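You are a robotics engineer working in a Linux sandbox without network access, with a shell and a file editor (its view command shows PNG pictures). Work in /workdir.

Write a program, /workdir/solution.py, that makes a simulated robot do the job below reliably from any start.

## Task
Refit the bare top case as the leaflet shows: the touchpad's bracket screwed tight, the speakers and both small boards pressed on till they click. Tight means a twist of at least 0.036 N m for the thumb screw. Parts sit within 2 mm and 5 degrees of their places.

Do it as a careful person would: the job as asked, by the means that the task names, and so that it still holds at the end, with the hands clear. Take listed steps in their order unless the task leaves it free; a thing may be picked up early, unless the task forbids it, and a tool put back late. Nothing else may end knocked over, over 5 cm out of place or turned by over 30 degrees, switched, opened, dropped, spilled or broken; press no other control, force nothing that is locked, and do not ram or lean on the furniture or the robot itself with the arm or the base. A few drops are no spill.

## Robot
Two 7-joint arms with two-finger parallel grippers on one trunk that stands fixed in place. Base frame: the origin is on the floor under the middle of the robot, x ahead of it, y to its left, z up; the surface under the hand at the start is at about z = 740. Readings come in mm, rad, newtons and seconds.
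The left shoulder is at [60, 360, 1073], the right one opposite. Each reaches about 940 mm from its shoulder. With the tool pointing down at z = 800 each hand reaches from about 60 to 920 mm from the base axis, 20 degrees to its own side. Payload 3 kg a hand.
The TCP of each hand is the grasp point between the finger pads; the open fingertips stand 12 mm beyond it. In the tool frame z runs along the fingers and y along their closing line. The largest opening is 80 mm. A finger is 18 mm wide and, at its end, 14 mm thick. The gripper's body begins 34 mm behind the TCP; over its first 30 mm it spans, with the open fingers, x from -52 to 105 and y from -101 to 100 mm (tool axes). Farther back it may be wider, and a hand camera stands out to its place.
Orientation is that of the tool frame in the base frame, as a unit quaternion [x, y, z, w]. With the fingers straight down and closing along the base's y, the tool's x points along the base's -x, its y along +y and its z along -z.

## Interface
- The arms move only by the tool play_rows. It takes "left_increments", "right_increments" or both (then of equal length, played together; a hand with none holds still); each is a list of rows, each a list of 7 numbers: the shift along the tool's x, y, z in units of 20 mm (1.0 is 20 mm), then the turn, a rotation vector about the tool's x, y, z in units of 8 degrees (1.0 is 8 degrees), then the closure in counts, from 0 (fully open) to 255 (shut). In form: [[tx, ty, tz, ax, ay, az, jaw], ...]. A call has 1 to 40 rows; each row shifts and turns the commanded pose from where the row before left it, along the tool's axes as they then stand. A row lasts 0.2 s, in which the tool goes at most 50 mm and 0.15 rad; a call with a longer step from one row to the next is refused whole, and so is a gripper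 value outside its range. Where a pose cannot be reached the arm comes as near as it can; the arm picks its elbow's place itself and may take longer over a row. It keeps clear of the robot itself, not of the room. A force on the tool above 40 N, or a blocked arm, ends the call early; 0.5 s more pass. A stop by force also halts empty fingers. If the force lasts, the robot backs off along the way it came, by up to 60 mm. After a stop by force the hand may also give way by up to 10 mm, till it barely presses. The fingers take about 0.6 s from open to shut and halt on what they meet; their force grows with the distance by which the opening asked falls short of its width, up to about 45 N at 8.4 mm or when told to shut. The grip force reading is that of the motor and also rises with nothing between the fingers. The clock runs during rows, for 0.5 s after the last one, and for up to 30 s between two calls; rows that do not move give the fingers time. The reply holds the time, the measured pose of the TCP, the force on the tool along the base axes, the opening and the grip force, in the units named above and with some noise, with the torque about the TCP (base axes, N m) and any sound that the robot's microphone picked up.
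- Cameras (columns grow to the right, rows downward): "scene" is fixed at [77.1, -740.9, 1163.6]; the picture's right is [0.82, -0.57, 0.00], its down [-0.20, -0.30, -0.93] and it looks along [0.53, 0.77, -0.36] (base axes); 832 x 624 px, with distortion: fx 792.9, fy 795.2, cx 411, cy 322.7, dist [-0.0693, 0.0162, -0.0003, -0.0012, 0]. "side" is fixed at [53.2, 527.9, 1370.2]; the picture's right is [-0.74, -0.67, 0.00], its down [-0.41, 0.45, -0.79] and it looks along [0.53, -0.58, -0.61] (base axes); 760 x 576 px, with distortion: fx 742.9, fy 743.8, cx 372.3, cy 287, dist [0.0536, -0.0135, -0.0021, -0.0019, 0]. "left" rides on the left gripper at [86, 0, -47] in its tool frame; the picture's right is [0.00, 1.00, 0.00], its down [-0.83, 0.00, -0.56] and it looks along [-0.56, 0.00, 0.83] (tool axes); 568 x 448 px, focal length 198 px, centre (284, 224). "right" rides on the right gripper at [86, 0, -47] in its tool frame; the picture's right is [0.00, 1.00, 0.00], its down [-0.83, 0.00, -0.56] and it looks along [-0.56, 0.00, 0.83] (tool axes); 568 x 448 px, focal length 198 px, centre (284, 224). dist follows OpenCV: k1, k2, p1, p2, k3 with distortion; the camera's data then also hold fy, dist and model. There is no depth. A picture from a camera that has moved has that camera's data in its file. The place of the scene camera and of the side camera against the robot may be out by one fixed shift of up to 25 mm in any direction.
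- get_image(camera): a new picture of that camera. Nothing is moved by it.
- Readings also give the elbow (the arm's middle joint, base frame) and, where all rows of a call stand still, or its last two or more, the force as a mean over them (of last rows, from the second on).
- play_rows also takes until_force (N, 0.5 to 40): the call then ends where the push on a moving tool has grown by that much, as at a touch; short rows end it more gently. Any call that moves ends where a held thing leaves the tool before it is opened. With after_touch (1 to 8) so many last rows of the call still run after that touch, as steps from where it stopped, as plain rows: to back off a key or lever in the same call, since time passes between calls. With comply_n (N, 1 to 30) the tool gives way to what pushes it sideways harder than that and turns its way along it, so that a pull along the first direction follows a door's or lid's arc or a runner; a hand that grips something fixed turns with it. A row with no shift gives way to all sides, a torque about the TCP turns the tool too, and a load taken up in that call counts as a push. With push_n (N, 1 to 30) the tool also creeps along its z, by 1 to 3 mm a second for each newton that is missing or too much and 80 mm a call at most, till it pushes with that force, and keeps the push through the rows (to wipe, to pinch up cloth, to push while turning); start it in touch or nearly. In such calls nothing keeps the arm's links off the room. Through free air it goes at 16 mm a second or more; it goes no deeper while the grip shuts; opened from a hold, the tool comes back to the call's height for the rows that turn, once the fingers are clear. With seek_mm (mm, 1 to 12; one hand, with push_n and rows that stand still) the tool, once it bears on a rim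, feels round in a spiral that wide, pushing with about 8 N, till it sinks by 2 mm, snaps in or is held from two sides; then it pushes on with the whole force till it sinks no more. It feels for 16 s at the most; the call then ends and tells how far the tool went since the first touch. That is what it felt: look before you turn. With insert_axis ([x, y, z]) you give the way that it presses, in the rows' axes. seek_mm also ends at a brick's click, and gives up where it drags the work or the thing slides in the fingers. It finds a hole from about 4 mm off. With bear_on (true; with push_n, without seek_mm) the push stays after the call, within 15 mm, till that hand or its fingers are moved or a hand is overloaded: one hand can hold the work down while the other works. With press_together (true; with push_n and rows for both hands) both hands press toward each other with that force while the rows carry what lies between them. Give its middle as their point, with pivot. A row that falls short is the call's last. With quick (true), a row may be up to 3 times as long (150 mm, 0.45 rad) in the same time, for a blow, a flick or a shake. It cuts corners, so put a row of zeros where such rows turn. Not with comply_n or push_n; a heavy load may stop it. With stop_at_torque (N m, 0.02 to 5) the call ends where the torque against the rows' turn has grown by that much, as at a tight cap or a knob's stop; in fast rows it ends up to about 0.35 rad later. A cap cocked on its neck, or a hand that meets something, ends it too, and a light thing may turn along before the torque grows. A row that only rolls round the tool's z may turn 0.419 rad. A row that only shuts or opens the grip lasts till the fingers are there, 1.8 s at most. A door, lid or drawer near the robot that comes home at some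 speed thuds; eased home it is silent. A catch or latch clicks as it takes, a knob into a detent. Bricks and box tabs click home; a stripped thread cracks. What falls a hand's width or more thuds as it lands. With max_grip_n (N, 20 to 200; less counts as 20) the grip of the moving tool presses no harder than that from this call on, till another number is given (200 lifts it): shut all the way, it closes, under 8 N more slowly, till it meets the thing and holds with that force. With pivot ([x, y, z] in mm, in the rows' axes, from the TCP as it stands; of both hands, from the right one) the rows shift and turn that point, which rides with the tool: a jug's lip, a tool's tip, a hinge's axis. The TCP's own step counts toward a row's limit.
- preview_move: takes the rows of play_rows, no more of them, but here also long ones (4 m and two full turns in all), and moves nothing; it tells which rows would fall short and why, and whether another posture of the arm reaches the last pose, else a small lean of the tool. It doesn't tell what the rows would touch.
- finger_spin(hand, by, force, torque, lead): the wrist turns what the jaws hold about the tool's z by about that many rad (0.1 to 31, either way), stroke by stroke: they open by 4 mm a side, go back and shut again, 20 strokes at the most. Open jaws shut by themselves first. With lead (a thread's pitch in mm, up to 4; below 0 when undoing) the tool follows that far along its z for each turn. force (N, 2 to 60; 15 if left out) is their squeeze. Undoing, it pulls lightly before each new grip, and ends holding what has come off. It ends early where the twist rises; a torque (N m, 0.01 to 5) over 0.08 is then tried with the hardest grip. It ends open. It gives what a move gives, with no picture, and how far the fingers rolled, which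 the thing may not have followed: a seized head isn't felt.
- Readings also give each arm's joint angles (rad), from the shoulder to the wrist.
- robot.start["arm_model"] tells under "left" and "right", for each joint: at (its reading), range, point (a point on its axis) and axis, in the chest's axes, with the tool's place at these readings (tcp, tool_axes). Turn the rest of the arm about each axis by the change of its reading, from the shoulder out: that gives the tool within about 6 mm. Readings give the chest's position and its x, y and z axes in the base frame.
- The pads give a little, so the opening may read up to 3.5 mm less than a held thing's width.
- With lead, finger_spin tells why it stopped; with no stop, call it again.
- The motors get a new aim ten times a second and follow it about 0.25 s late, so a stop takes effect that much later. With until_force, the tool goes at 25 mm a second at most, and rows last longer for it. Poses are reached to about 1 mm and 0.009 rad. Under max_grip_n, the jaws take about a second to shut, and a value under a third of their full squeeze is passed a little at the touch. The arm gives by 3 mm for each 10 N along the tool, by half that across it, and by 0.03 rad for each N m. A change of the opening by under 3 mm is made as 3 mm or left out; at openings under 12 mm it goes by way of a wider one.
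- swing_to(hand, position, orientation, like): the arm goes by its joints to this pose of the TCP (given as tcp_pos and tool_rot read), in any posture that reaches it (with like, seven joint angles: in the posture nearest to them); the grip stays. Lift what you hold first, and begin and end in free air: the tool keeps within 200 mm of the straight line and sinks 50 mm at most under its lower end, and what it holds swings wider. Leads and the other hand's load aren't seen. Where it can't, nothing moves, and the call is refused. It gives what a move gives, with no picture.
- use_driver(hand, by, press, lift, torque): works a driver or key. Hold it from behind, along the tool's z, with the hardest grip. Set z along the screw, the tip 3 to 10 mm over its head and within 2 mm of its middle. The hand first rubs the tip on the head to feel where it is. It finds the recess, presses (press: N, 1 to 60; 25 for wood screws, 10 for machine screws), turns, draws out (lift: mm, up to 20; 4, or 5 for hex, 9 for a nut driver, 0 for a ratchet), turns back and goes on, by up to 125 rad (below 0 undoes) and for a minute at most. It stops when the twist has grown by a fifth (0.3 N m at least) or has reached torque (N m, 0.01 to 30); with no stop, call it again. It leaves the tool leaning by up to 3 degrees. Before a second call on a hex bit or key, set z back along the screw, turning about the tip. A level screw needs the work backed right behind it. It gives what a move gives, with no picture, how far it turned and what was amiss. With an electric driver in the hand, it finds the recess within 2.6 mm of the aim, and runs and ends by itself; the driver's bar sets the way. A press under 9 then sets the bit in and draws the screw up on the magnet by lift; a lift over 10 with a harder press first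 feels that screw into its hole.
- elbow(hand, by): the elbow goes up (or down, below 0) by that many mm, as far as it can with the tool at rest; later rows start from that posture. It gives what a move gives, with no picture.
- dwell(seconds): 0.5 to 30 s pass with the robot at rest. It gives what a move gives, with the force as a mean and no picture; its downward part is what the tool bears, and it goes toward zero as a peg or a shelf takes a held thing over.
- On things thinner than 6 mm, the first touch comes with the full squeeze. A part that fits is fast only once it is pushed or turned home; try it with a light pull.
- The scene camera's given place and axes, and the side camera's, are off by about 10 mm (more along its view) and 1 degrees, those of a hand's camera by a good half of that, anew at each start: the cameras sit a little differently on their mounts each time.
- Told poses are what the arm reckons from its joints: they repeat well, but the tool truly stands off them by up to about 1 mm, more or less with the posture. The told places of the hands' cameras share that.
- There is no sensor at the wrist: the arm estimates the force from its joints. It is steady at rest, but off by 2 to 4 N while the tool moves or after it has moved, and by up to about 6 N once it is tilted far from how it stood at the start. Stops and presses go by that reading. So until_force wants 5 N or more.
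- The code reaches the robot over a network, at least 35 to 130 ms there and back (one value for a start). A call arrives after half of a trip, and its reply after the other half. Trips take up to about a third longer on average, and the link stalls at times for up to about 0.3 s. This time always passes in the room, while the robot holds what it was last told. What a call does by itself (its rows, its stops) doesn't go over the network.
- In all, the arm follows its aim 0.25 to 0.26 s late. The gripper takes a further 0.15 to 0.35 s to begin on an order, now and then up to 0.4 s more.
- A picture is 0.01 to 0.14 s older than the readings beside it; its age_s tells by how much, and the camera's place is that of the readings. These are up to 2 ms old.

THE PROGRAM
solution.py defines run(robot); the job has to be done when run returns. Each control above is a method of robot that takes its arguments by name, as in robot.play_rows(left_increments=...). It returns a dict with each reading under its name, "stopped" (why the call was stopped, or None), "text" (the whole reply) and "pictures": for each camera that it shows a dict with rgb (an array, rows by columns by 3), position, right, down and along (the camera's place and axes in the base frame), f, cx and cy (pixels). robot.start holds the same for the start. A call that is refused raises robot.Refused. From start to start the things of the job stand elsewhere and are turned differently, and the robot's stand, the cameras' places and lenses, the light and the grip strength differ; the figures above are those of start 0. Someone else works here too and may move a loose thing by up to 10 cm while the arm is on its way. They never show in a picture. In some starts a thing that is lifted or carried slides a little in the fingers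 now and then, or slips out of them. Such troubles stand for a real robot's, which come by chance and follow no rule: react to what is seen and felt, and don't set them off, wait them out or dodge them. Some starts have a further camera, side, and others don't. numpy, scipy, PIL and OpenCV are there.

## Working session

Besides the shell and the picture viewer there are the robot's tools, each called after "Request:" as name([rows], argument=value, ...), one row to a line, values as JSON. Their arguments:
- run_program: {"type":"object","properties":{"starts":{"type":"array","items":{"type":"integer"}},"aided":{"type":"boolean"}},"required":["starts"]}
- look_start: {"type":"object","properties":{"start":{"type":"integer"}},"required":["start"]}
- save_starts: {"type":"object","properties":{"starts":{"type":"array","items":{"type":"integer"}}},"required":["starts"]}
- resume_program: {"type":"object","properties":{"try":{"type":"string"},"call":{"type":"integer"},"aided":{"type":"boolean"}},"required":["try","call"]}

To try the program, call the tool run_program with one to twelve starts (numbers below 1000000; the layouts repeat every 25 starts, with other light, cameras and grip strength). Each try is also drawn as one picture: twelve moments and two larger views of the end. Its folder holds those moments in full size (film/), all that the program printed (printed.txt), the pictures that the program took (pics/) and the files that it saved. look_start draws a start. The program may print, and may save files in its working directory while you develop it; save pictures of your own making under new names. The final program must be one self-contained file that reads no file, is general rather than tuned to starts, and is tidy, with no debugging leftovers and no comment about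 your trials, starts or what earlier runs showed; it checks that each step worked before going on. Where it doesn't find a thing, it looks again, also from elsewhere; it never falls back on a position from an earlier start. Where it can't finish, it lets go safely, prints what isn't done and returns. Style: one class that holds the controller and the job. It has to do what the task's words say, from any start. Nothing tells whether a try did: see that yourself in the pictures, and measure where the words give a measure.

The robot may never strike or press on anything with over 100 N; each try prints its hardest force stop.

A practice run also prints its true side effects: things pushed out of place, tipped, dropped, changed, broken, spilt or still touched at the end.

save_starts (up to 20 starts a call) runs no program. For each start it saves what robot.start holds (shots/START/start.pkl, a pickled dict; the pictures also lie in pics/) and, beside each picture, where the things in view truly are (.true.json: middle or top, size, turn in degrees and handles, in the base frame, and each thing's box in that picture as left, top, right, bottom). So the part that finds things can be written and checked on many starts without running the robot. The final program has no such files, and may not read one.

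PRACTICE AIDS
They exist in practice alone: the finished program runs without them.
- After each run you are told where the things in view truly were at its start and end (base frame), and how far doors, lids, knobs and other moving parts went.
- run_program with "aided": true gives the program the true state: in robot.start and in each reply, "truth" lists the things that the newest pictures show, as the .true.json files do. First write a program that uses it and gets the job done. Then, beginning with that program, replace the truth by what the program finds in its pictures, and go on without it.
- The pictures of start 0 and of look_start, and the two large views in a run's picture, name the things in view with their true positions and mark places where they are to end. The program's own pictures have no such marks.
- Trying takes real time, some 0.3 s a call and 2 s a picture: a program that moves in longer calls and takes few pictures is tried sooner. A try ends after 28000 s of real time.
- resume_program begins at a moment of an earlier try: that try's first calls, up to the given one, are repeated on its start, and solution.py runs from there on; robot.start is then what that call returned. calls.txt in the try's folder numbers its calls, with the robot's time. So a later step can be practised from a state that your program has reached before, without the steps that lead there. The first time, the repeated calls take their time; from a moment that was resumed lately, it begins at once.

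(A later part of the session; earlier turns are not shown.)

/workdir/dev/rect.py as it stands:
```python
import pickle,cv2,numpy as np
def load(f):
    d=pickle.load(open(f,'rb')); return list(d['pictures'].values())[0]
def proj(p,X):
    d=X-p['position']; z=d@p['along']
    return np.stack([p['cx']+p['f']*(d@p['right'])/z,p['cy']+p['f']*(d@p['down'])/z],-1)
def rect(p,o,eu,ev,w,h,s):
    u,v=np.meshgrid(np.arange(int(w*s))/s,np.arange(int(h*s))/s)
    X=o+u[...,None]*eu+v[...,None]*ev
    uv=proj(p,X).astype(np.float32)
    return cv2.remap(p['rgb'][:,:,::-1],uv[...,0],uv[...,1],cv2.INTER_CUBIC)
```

Request:
run_program(starts=[25], aided=true)

```text
start 25: the program ran to its end; ended at 141 s after 130 calls; force stops 0; side effects: none; picture: runs/005_start25/film.png
truly, at the start (base frame, mm): touchpad middle [607.0, 178.0, 762.0], turned 90.0 degrees; steel bracket middle [530.0, 220.0, 760.0], turned -93.0 degrees; keyboard support bar middle [470.0, -305.0, 760.0], turned -88.0 degrees; thumb screw middle [517.0, -58.0, 754.0], turned 4.0 degrees; thumb screw middle [434.0, -350.0, 754.0], turned -64.0 degrees; thumb screw middle [535.0, -16.0, 754.0], turned -160.0 degrees; thumb screw middle [555.0, -67.0, 758.0], turned 69.0 degrees; speaker middle [440.0, 170.0, 761.0], turned -82.0 degrees; speaker middle [440.0, 270.0, 761.0], turned -96.0 degrees; power button board middle [565.0, -245.0, 761.0], turned -90.0 degrees; port board middle [565.0, -335.0, 760.0], turned -90.0 degrees; bare top case middle [575.0, -30.0, 754.0], turned -90.0 degrees; top case leaflet middle [882.0, -28.0, 873.0], turned -89.0 degrees; blue job board middle [540.0, -30.0, 766.0], turned -90.0 degrees; data lead middle [577.0, -600.0, 743.0]; data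 plug middle [711.0, -571.0, 745.0], turned -90.0 degrees
truly, at the end (base frame, mm): touchpad middle [607.0, 178.0, 762.0], turned 90.0 degrees; steel bracket middle [530.0, 220.0, 760.0], turned -93.0 degrees; keyboard support bar middle [470.0, -305.0, 760.0], turned -88.0 degrees; thumb screw middle [517.0, -58.0, 754.0], turned 4.0 degrees; thumb screw middle [434.0, -350.0, 754.0], turned -64.0 degrees; thumb screw middle [535.0, -16.0, 754.0], turned -160.0 degrees; thumb screw middle [555.0, -67.0, 758.0], turned 69.0 degrees; speaker middle [440.0, 170.0, 761.0], turned -82.0 degrees; speaker middle [440.0, 270.0, 761.0], turned -96.0 degrees; power button board middle [565.0, -245.0, 761.0], turned -90.0 degrees; port board middle [565.0, -335.0, 760.0], turned -90.0 degrees; test drive middle [665.0, 460.0, 794.0], turned -90.0 degrees; data lead middle [577.0, -600.0, 743.0]; data plug middle [711.0, -571.0, 745.0], turned -90.0 degrees; graphics card middle [683.0, 515.0, 775.0], turned 0.0 degrees; bare top case middle [575.0, -30.0, 754.0], turned -90.0 degrees
.5, 0.5, 0.2] t 95.6
move left [500 250 950] err [0.1 0.1 0.9] rot [-0.05 -0.33  0.06] F [-1.6, 0.6, -0.5] t 97.7
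move left [500 130 880] err [-0.8 -0.8  0.2] rot [-0.56 -0.03 -0.07] F [-2.5, 1.6, 0.6] t 99.0
move left [500 250 950] err [0.2 0.3 0.6] rot [ 0.5  -0.08  0.22] F [-1.4, 2.4, -0.6] t 100.5
move right [ 480 -380  950] err [ 1.3 -0.6 -1.2] rot [0.34 0.   0.23] F [-0.5, 2.4, -1.5] t 103.7
move left [560 250 900] err [0.2 0.2 0.4] rot [0.   0.   0.11] F [0.7, -1.1, 1.2] t 107.1
move left [640 300 825] err [-0.3 -1.  -1. ] rot [-0.33  0.36 -0.14] F [-0.3, -0.3, 0.3] t 108.4
move left [640 300 815] err [-0.1 -0.3  1.2] rot [ 0.25  0.02 -0.21] F [0.6, -0.3, -1.2] t 109.2
move left [620 178 815] err [ 0.2 -0.3 -0.5] rot [ 0.25 -0.24  0.21] F [-0.9, -2.0, 2.7] t 110.6
move left [620 178 805] err [-0.2  0.1 -1.1] rot [-0.36 -0.13 -0.2 ] F [-1.7, 0.4, 1.6] t 111.5
move left [607 200 815] err [0.1 0.3 0.7] rot [ 0.08 -0.08 -0.32] F [0.9, 0.2, -0.1] t 114.8
move left [607 200 805] err [ 0.2  0.  -0.3] rot [0.16 0.49 0.32] F [-1.4, 1.7, 1.1] t 115.5
move left [607 120 815] err [-0.4  0.1  0.6] rot [ 0.16  0.   -0.16] F [-0.3, -0.6, 1.1] t 116.8
move left [607 120 805] err [ 0.4 -0.6 -0.6] rot [-0.4  -0.24 -0.08] F [-0.5, -0.6, 1.0] t 117.6
move left [550 220 810] err [-0.1  0.2  0.9] rot [ 0.14 -0.13  0.33] F [0.2, 0.0, 1.6] t 120.9
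move left [550 220 800] err [-0.3 -0.3 -0.5] rot [ 0.24 -0.13  0.09] F [-0.8, 0.9, 1.5] t 121.6
move left [530 220 805] err [-0.3 -0.1  0.5] rot [-0.24  0.24 -0.32] F [1.1, -0.8, 0.3] t 124.9
move left [530 220 795] err [0.2 0.3 0.3] rot [-0.24  0.24 -0.16] F [0.3, -1.2, 1.0] t 125.6
move left [530 150 805] err [ 0.   0.7 -0.6] rot [ 0.55 -0.51  0.28] F [-0.2, 0.6, -0.9] t 126.7
move left [530 150 795] err [-0.2 -0.5  0. ] rot [-0.43  0.32  0.11] F [0.2, -0.1, -0.1] t 127.4
move left [455 170 800] err [ 0.8 -0.2 -0.3] rot [ 0.24 -0.07  0.22] F [0.7, -0.1, 0.8] t 130.6
move left [455 170 790] err [0.  0.4 0. ] rot [-0.25  0.16 -0.45] F [0.7, 0.0, -0.8] t 131.4
move left [440 170 800] err [-0.5 -0.7  0.3] rot [ 0.08 -0.57 -0.08] F [-0.3, -0.3, -0.2] t 134.6
move left [440 170 790] err [-0.5  0.4 -0.8] rot [-0.24  0.41 -0.  ] F [-1.7, -0.7, -0.1] t 135.4
move left [440 270 800] err [-0.2  0.4  0.6] rot [0.08 0.08 0.16] F [0.8, 0.2, 1.0] t 136.6
move left [440 270 790] err [0.4 0.  0.2] rot [ 0.08 -0.24  0.32] F [-0.2, -1.7, 1.3] t 137.4
move left [ 560  250 1000] err [ 0.2 -1.1 -0.1] rot [0.34 0.11 0.11] F [-0.2, -2.1, 0.1] t 140.6
```

```bash
ls /workdir/runs
```

```text
002_start1
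004_start25
005_start25
```

```bash
cd /workdir; cat > dev/mont.py <<'E'
import cv2,numpy as np,sys
def mont(files,out,cols=2,s=1.75,crop=None,flip=True):
    ims=[]
    for f in files:
        im=cv2.imread(f)
        if flip and im.shape[:2]==(448,568): im=im[::-1,::-1]
        if crop: im=im[crop[1]:crop[3],crop[0]:crop[2]]
        im=cv2.resize(im,None,fx=s,fy=s,interpolation=cv2.INTER_CUBIC)
        cv2.putText(im,f.split('/')[-1],(5,18),0,0.6,(0,255,255),1)
        ims.append(im)
    H=max(i.shape[0] for i in ims);W=max(i.shape[1] for i in ims)
    ims=[cv2.copyMakeBorder(i,0,H-i.shape[0],0,W-i.shape[1],0) for i in ims]
    while len(ims)%cols: ims.append(ims[0]*0)
    cv2.imwrite(out,np.vstack([np.hstack(ims[i:i+cols]) for i in range(0,len(ims),cols)]))
E
python3 - <<'E'
import sys; sys.path.insert(0,'/workdir/dev')
from mont import *
r='/workdir/runs/005_start25/'
mont([r+f'G{i}.png' for i in range(4)],'/workdir/pics/a.png',crop=(0,60,568,448))
mont([r+f'D{i}.png' for i in (0,1,2,8)],'/workdir/pics/b.png',crop=(140,90,430,290),s=3.4)
mont([r+f'GS{i}.png' for i in range(4)],'/workdir/pics/c.png',s=1.2)
E
```

```text
(no output)
```

View /workdir/pics/a.png

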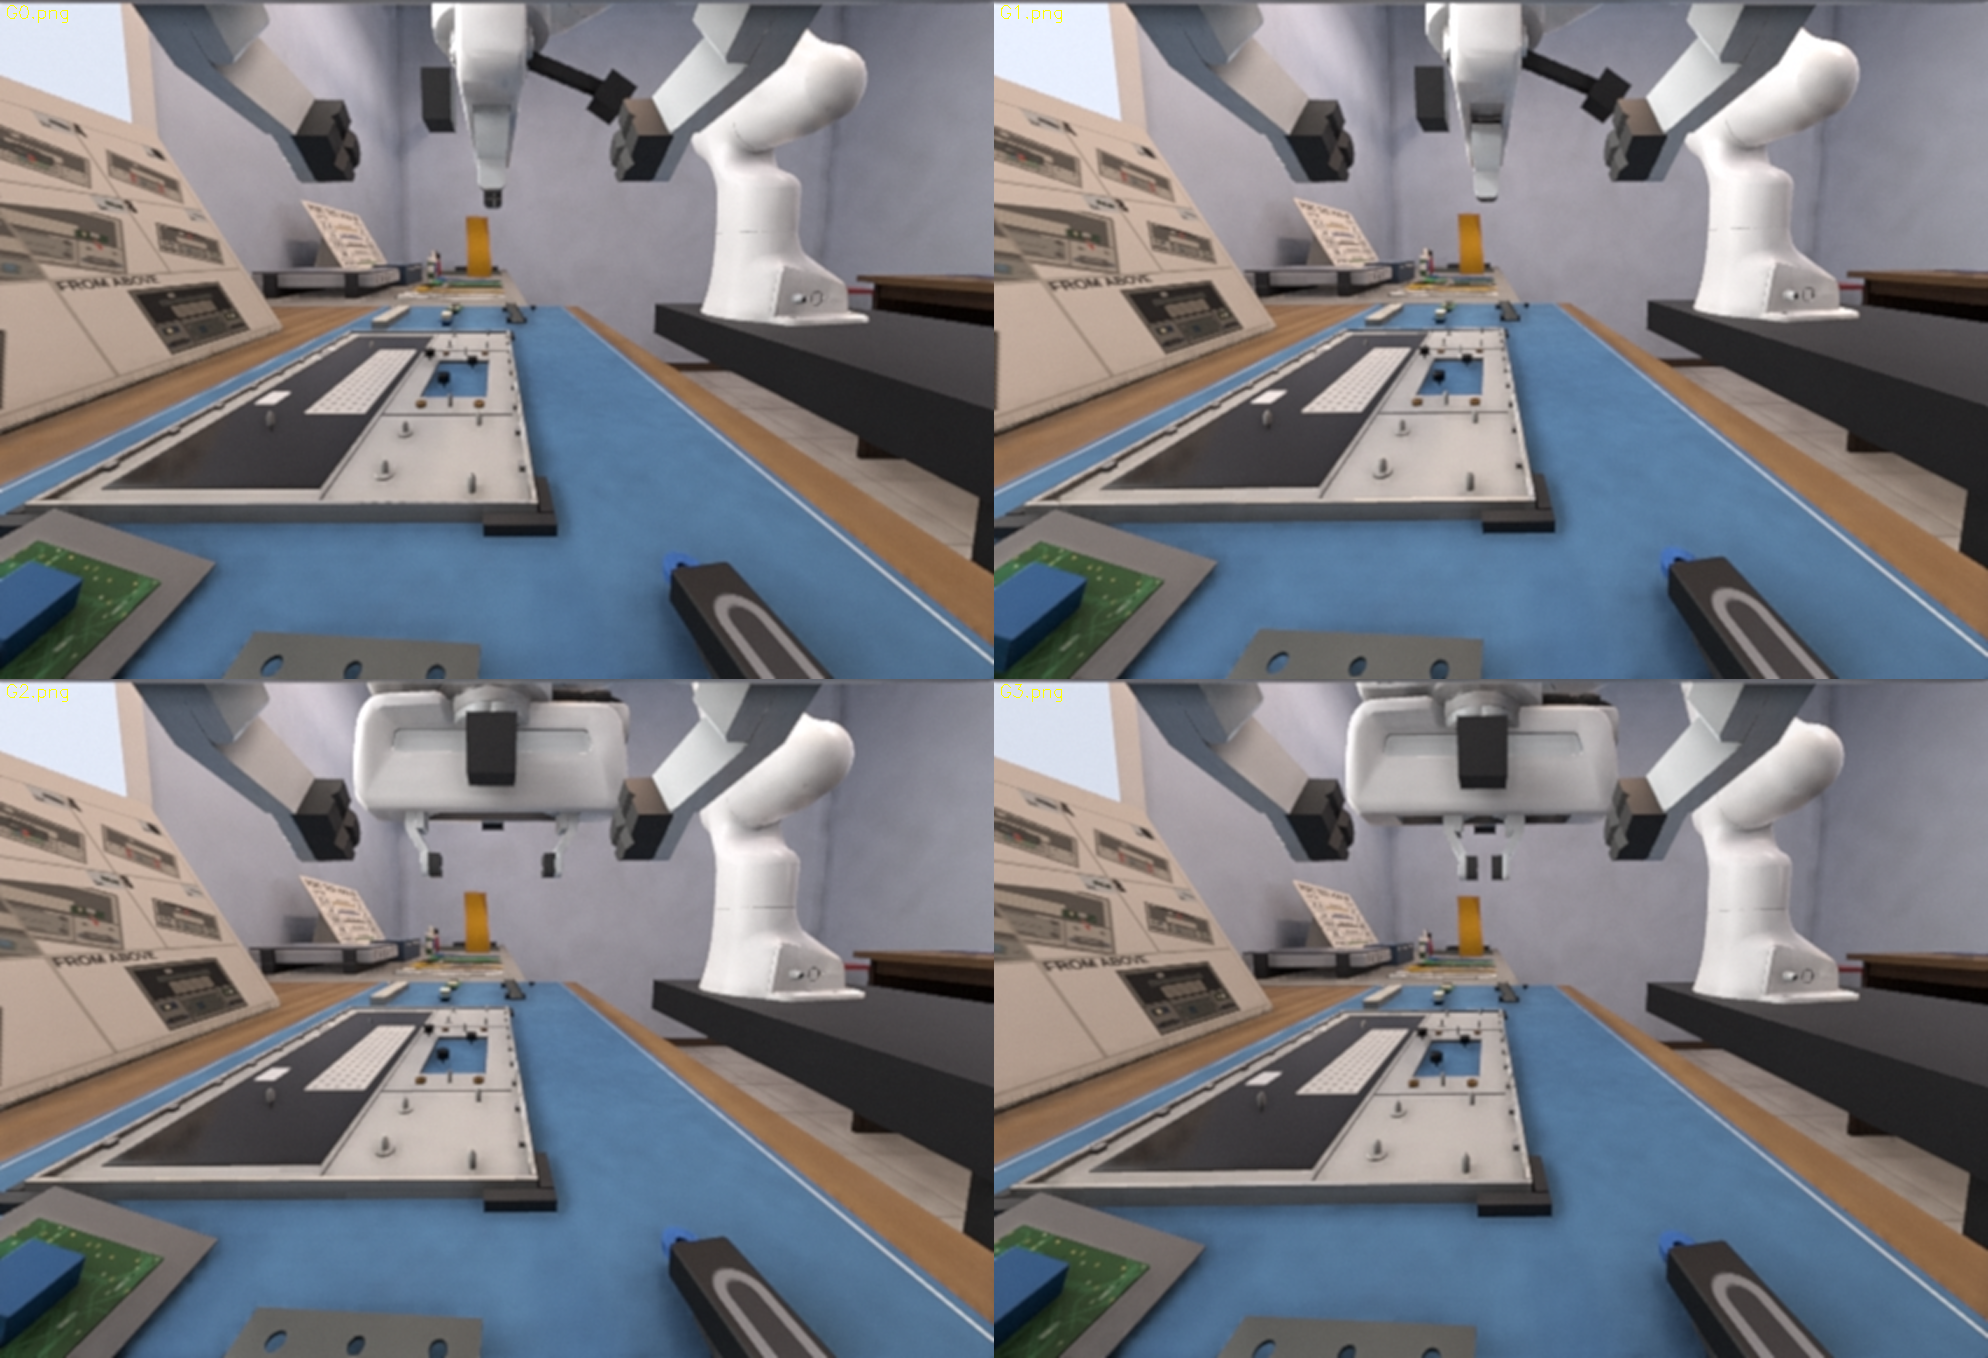

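View /workdir/pics/b.png

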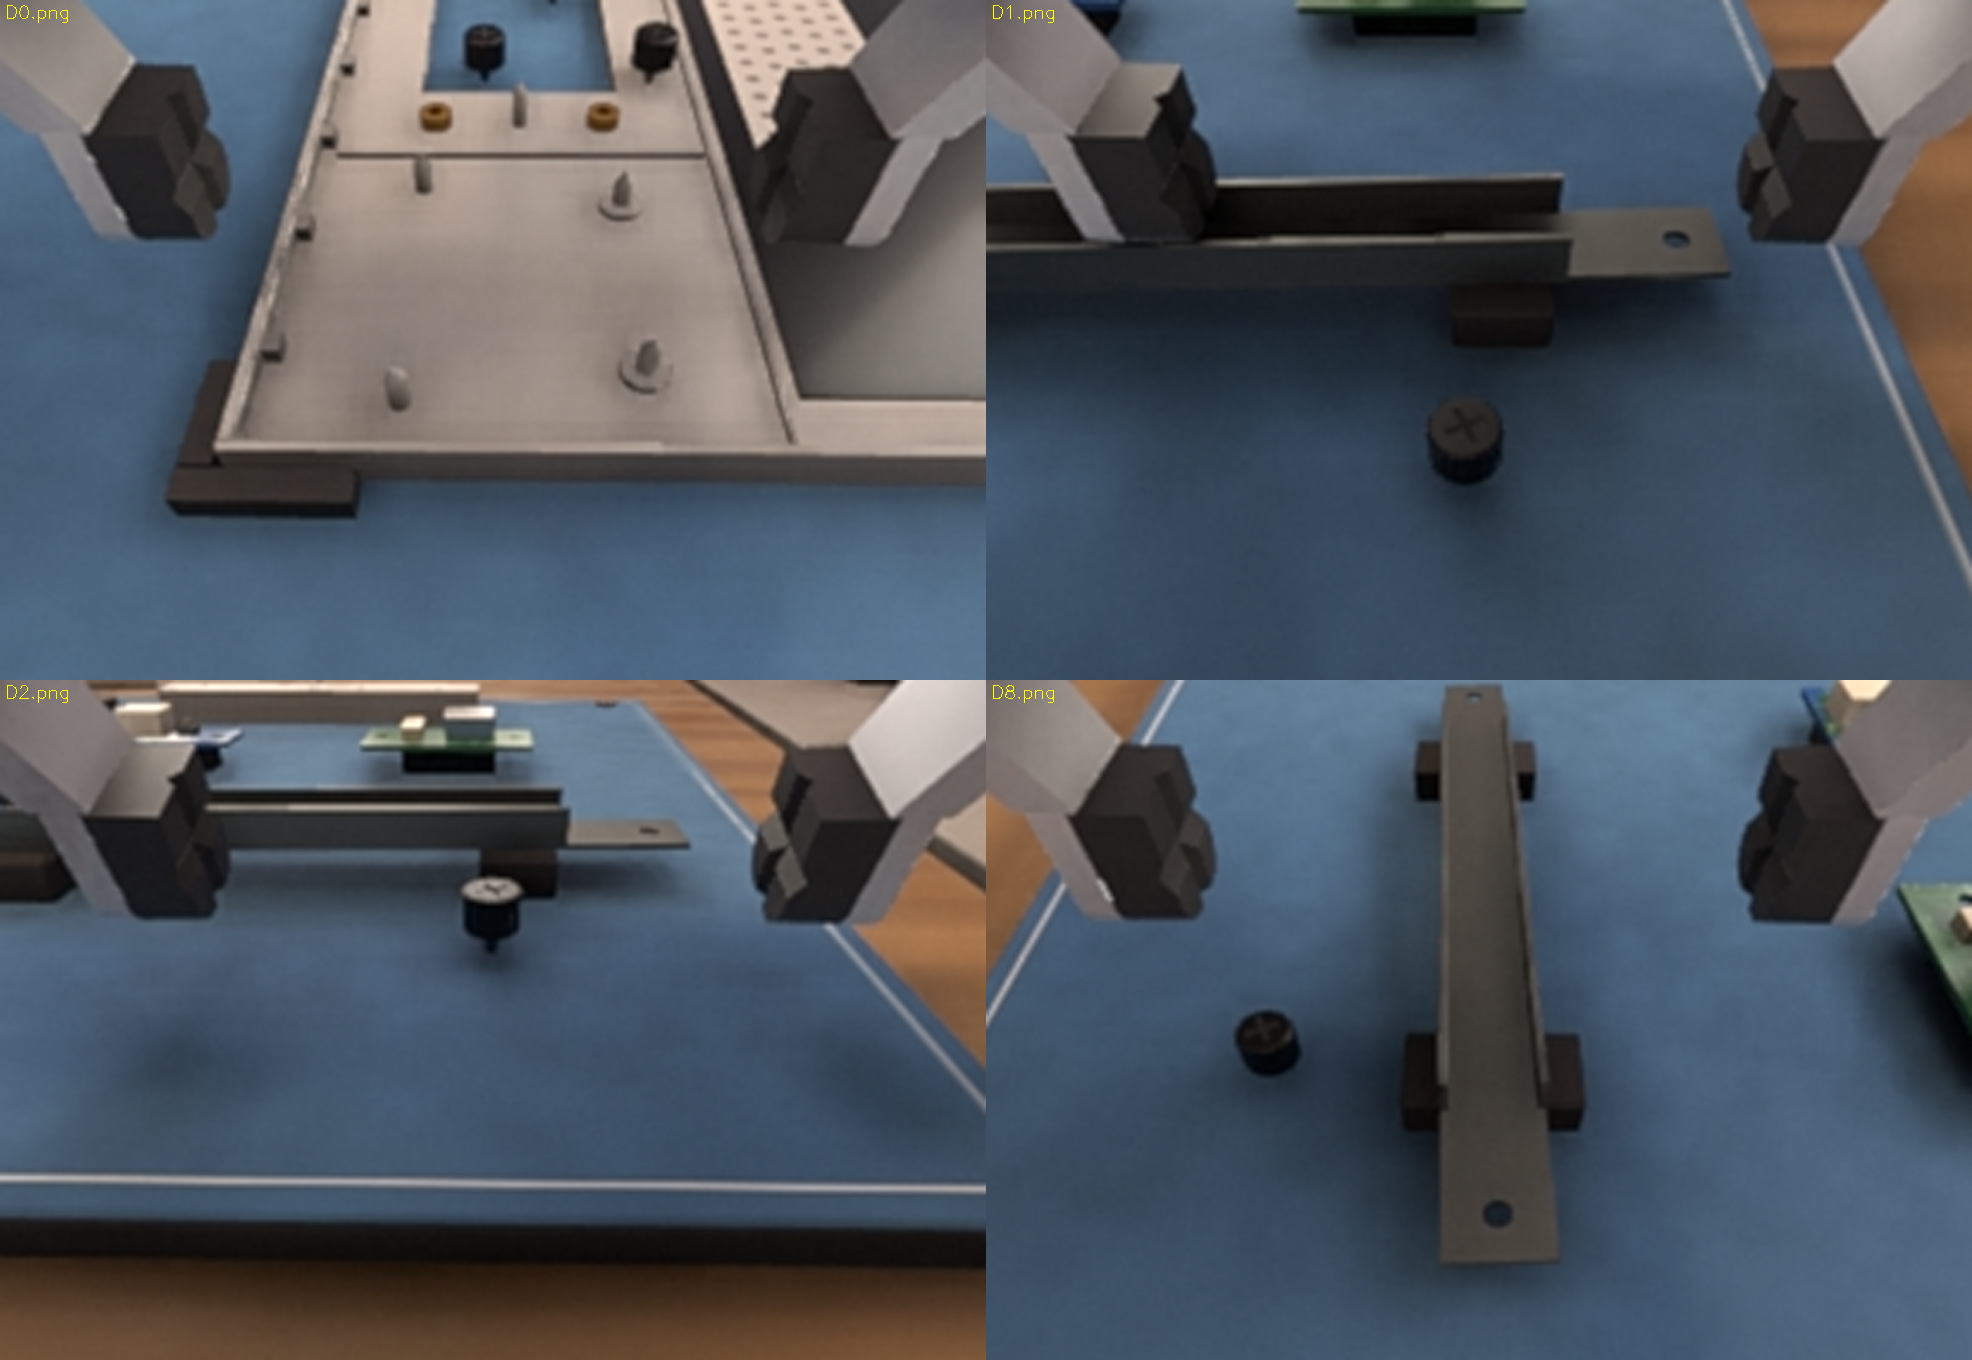

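View /workdir/pics/c.png

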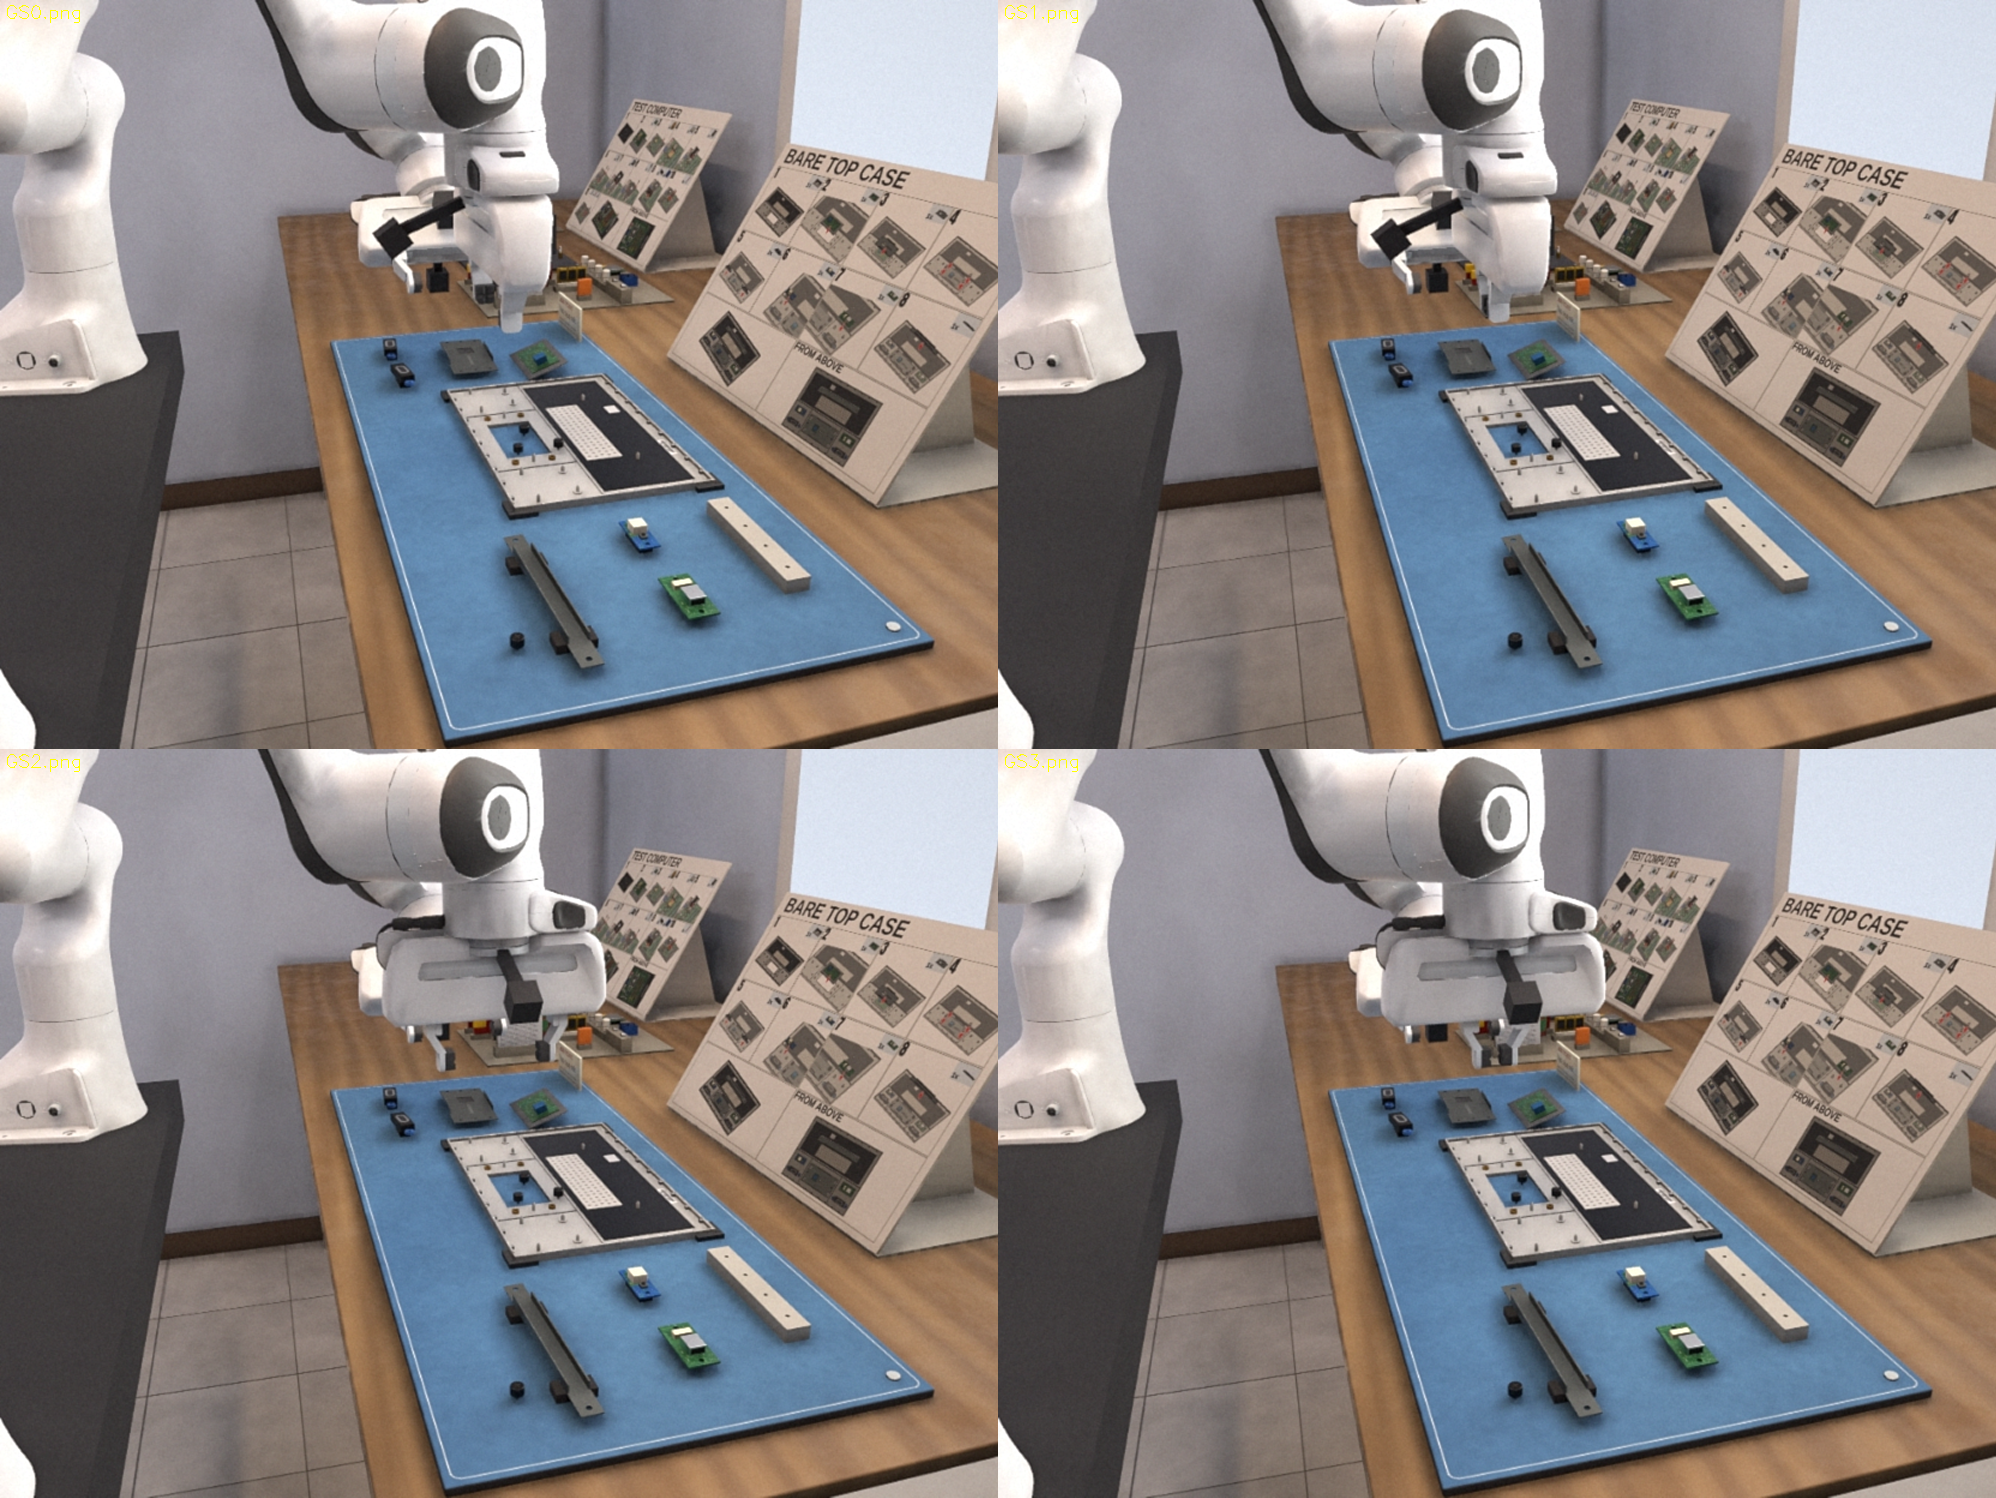

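```bash
cd /workdir; python3 - <<'E'
import sys; sys.path.insert(0,'/workdir/dev')
from rect import *
from scipy.spatial.transform import Rotation as Rot
import glob
for f in sorted(glob.glob('runs/005_start25/C*.pkl'))[:6]+['runs/005_start25/E1.pkl']:
    d=pickle.load(open(f,'rb')); h=list(d['pictures'])[0]; p=d['pictures'][h]
    R=Rot.from_quat(d[h+'_tool_rot']).as_matrix(); t=np.array(d[h+'_tcp_pos'])
    print(f,np.round(R.T@(p['position']-t),2),np.round(R.T@p['along'],4),np.round(R.T@p['right'],4),p['f'],p['cx'],p['cy'],p['age_s'],d[h+'_tool_rot'])
print(list(d))
p=load('runs/005_start25/C0.pkl')
im=rect(p,np.array([690,140,752.]),np.array([0,-1,0]),np.array([-1,0,0]),340,230,5)
cv2.imwrite('pics/a.png',im)
E
```

```text
Traceback (most recent call last):
  File "<stdin>", line 7, in <module>
KeyError: 'right_tool_rot'
```

View /workdir/pics/a.png

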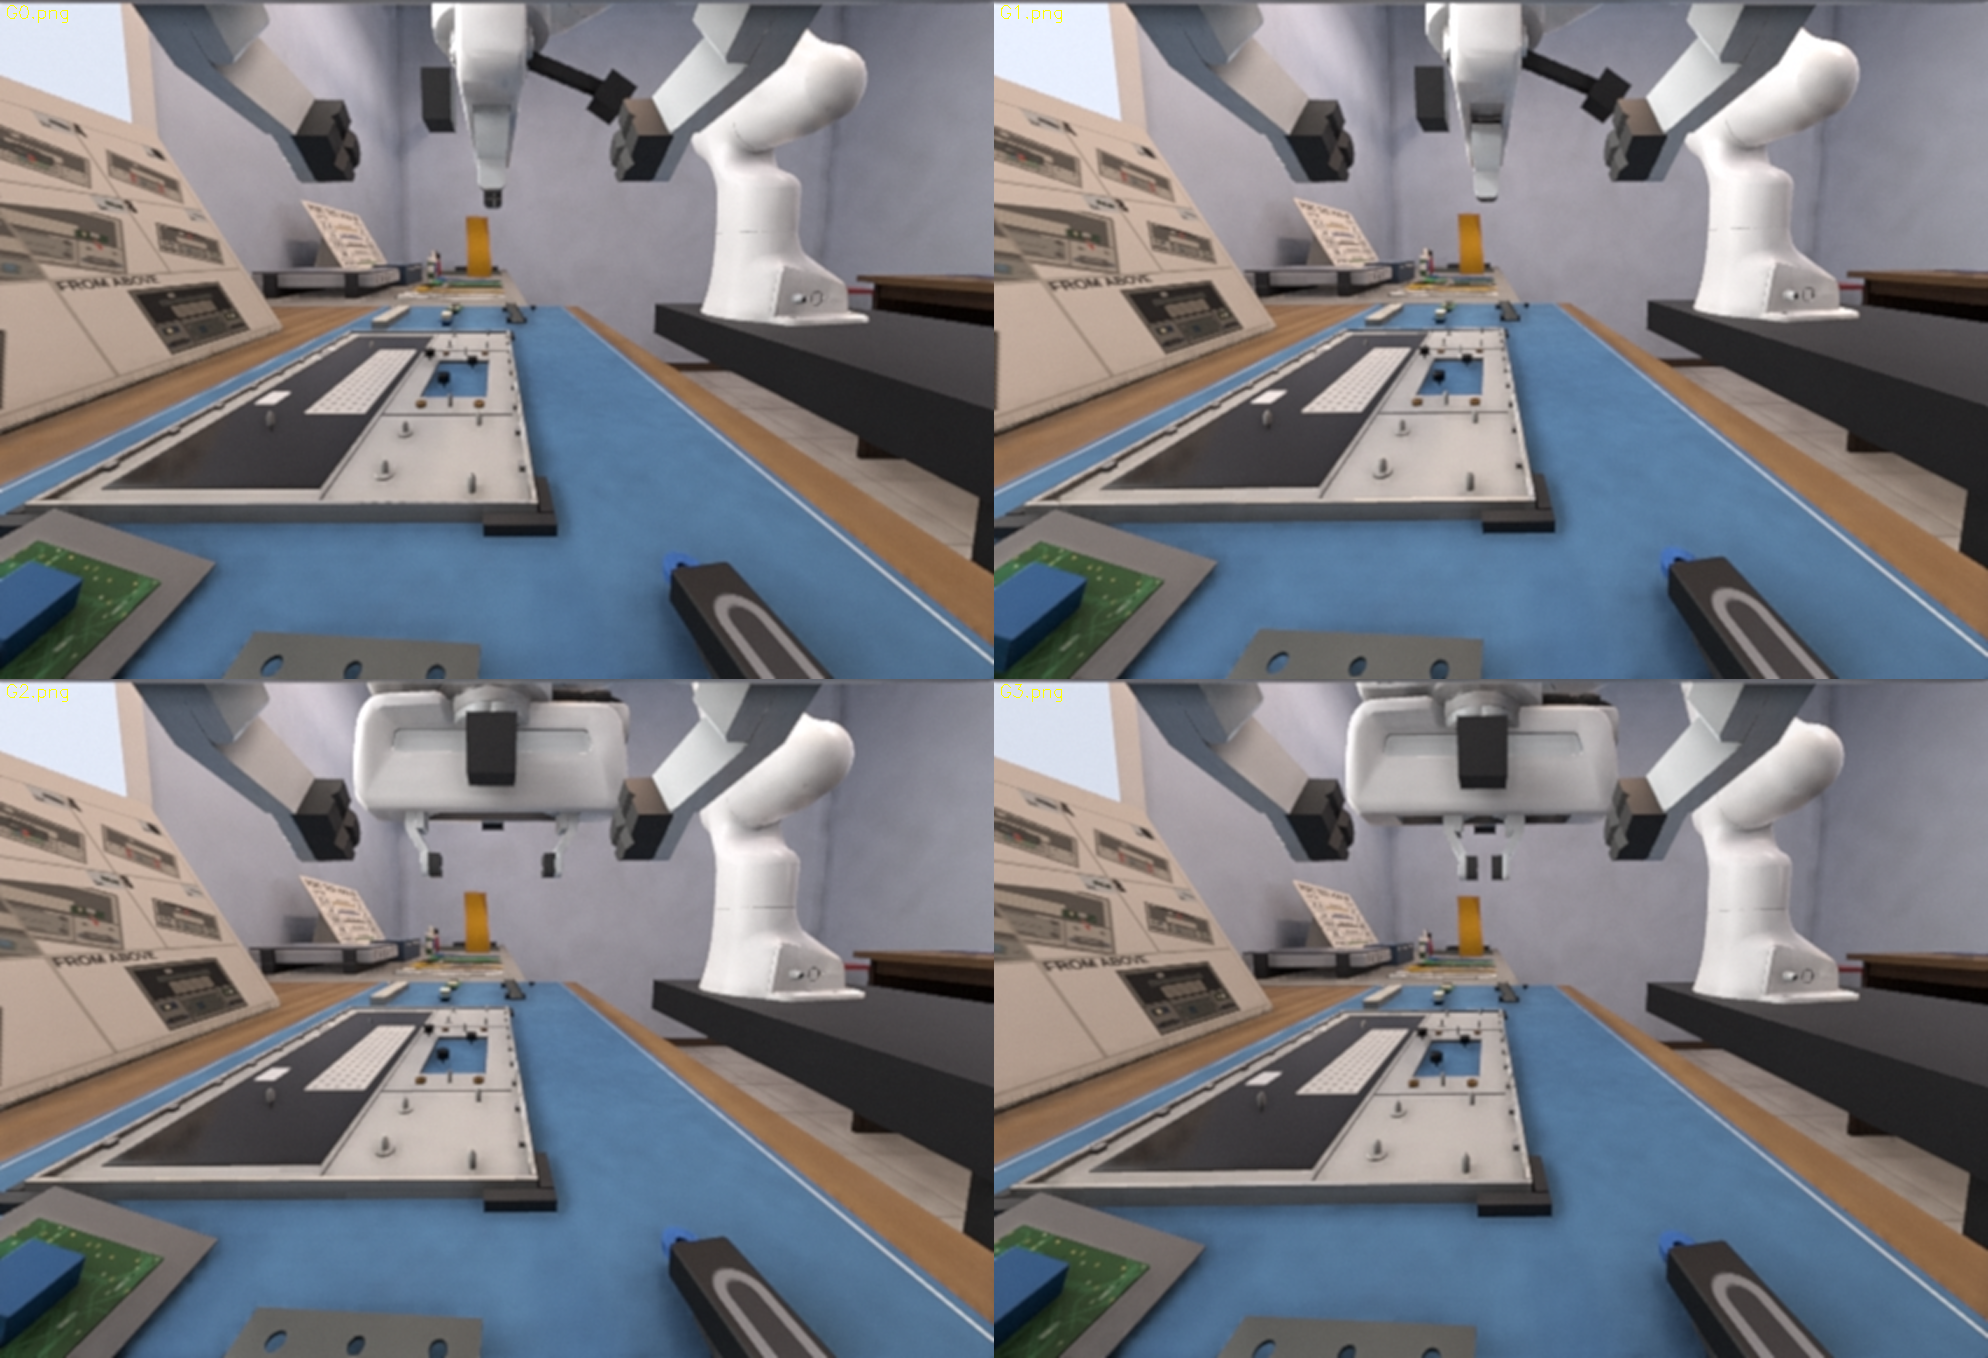

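```bash
cd /workdir; python3 - <<'E'
import sys; sys.path.insert(0,'/workdir/dev')
from rect import *
d=pickle.load(open('runs/005_start25/C0.pkl','rb'))
print({k:v for k,v in d.items() if k not in('pictures','truth')}); print({k:v for k,v in d['pictures']['right'].items() if k!='rgb'})
from scipy.spatial.transform import Rotation as Rot
A=[]
for s in range(27):
  d=pickle.load(open(f'shots/{s}/start.pkl','rb'))
  for h in ('left','right'):
    p=d['pictures'][h]
    R=Rot.from_quat(d[h+'_tool_rot']).as_matrix(); t=np.array(d[h+'_tcp_pos'])
    A.append(np.r_[R.T@(p['position']-t),R.T@p['along'],R.T@p['right']])
    if s<4: print(s,h,np.round(A[-1],4))
A=np.array(A); print(np.round(A.mean(0),4),np.round(A.std(0),4))
p=load('runs/005_start25/C0.pkl')
im=rect(p,np.array([690,140,752.]),np.array([0,-1,0]),np.array([-1,0,0]),340,230,5)
cv2.imwrite('pics/a.png',im)
E
head -30 runs/005_start25/printed.txt
```

```text
{'stopped': None, 'text': 'taken', 'taken': ''}
{'position': array([575. , -30.2, 982.5]), 'right': array([2.e-04, 1.e+00, 5.e-04]), 'down': array([ 1.0e+00, -2.0e-04,  5.1e-03]), 'along': array([ 5.1e-03,  5.0e-04, -1.0e+00]), 'f': 198.5, 'cx': 284.0, 'cy': 224.0, 'age_s': 0.099}
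0 left [ 8.71012e+01 -5.25800e-01 -4.79000e+01 -5.60600e-01  1.90000e-03
  8.28000e-01  1.10000e-03  1.00000e+00 -1.50000e-03]
0 right [ 8.610e+01 -1.000e-01 -4.660e+01 -5.609e-01  2.300e-03  8.279e-01
  2.600e-03  1.000e+00 -1.000e-03]
1 left [ 8.50000e+01 -1.50460e+00 -4.77031e+01 -5.62500e-01 -1.50000e-03
  8.26700e-01  0.00000e+00  1.00000e+00  1.70000e-03]
1 right [ 8.560e+01 -4.000e-01 -4.650e+01 -5.627e-01  4.000e-04  8.267e-01
  1.400e-03  1.000e+00  5.000e-04]
2 left [ 8.45944e+01  5.00000e-01 -4.71309e+01 -5.63600e-01  7.00000e-04
  8.26100e-01  4.00000e-04  1.00000e+00 -5.00000e-04]
2 right [ 8.59002e+01 -2.82000e-02 -4.67000e+01 -5.63500e-01 -7.00000e-04
  8.26100e-01 -3.00000e-04  1.00000e+00  6.00000e-04]
3 left [ 8.560e+01 -1.900e+00 -4.750e+01 -5.638e-01 -6.000e-04  8.259e-01
 -1.100e-03  1.000e+00  0.000e+00]
3 right [ 8.60077e+01 -4.27900e-01 -4.67721e+01 -5.62400e-01 -1.30000e-03
  8.26800e-01 -1.80000e-03  1.00000e+00  4.00000e-04]
[ 8.59313e+01 -6.43000e-02 -4.69545e+01 -5.62300e-01  1.00000e-04
  8.26900e-01 -1.00000e-04  1.00000e+00 -2.00000e-04] [8.7450e-01 8.3540e-01 1.0034e+00 8.0000e-04 1.1000e-03 5.0000e-04
 1.1000e-03 0.0000e+00 1.0000e-03]
move left [ 560  400 1000] err [-1.  -0.2  0. ] rot [-0.11 -0.11  0.  ] F [0.2, -0.4, -0.9] t 2.0
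move right [ 560 -200  950] err [-0.8  0.9 -0.2] rot [-0.11 -0.11 -0.11] F [1.6, -0.3, 0.3] t 3.4
move right [620.  -30.  895.2] err [-0.29  0.    0.87] rot [ 0.03 -0.03  0.11] F [0.9, 0.4, 3.0] t 4.9
move right [566.  -30.  833.9] err [ 0.14 -0.7  -0.66] rot [ 0.23  0.39 -0.04] F [-0.3, 1.0, 1.3] t 6.2
move right [553.  -52.5 833.9] err [0.42 0.28 0.44] rot [-0.02 -0.32  0.06] F [2.2, 1.7, 0.8] t 8.6
move right [538.2 -26.9 837.8] err [-0.3   0.08  0.8 ] rot [-0.06 -0.1  -0.1 ] F [2.0, 0.8, -1.0] t 10.0
move right [521.6 -30.  835.9] err [-0.86 -0.6  -0.57] rot [0.1  0.36 0.12] F [2.8, 0.8, -0.2] t 12.6
move right [537.5 -32.5 837.8] err [0.65 0.35 0.1 ] rot [-0.21 -0.09  0.18] F [-0.1, -0.8, 0.4] t 14.7
move right [540.  -33.6 837.8] err [-0.1  0.  -0.4] rot [ 0.08 -0.08  0.16] F [1.1, 0.0, -0.6] t 16.7
move right [540.    3.  831.3] err [ 1.1  -0.5   0.92] rot [ 0.09 -0.04 -0.57] F [3.9, 0.1, 0.1] t 18.1
move right [533.7 -26.4 846.3] err [-1.1   1.36 -0.17] rot [-0.3   0.11  0.42] F [0.6, 0.6, -0.2] t 20.6
move right [620.   -8.  826.3] err [-0.3  -1.29  0.06] rot [ 0.38  0.11 -0.42] F [1.2, 0.8, 0.4] t 23.1
move right [ 525.  -104.4  805.1] err [ 0.9  -0.51 -0.11] rot [-0.07 -0.29  0.35] F [1.5, 0.4, 0.4] t 24.6
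move right [525.   -4.4 805.1] err [0.7  1.19 0.09] rot [-0.22 -0.02 -0.24] F [1.5, 1.4, 0.7] t 25.8
move right [525.   95.6 805.1] err [-0.7  -0.31 -0.21] rot [-0.14  0.24 -0.1 ] F [0.5, 0.7, 0.8] t 27.0
move right [550.6  70.  805.1] err [-0.01 -0.7   0.49] rot [ 0.23 -0.13 -0.02] F [0.8, 0.7, 0.2] t 30.2
move right [550.6 -30.  805.1] err [-0.11  0.4  -0.31] rot [ 0.25 -0.13  0.21] F [0.6, -0.1, 0.9] t 31.5
move right [ 550.6 -130.   805.1] err [0.29 0.1  0.19] rot [-0.08  0.33  0.35] F [0.0, -0.4, 0.8] t 32.7
move right [ 520 -140  792] err [ 0.1 -0.3  0.1] rot [-0.16 -0.32 -0.32] F [1.9, 0.3, -0.4] t 35.9
move right [ 520 -140  782] err [ 0.2 -0.1  0.1] rot [-0.08  0.24  0.16] F [1.2, 0.2, 0.7] t 36.7
move right [ 470 -350  785] err [-0.8  0.7 -0.7] rot [ 0.   -0.23 -0.23] F [1.6, 0.4, -0.5] t 39.9
move right [ 470 -350  775] err [-0.1 -0.9  1.4] rot [0.23 0.34 0.  ] F [-1.1, 0.4, 5.4] t 40.7
move right [ 420 -350  785] err [ 0.8  0.3 -1.2] rot [ 0.01 -0.06 -0.11] F [2.0, 0.2, 0.0] t 42.0
move right [ 420 -350  775] err [-0.8  0.3 -0.1] rot [-0.11  0.05 -0.01] F [1.9, 1.0, 0.6] t 42.7
move right [ 565 -300  795] err [0.3 0.2 0. ] rot [-0.24  0.08  0.32] F [-0.1, -0.1, -0.2] t 46.0
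move right [ 565 -300  785] err [-0.8  0.2  0.3] rot [-0.   -0.16 -0.16] F [1.4, 0.2, 0.3] t 46.8
move right [ 565 -210  795] err [ 0.5 -0.1 -0.4] rot [-0.16  0.   -0.32] F [1.0, 1.0, 0.9] t 48.1
move right [ 565 -210  785] err [ 0.5 -0.1  0.4] rot [-0.   -0.16  0.32] F [1.0, 0.6, 1.2] t 48.8
move right [ 565 -245  800] err [-0.3 -0.1 -0.5] rot [ 0.23  0.23 -0.34] F [0.5, 0.9, -0.4] t 52.0
move right [ 565 -245  790] err [-0.4 -0.4 -0.3] rot [ 0.   -0.23  0.34] F [1.2, 0.4, 1.9] t 53.0
```

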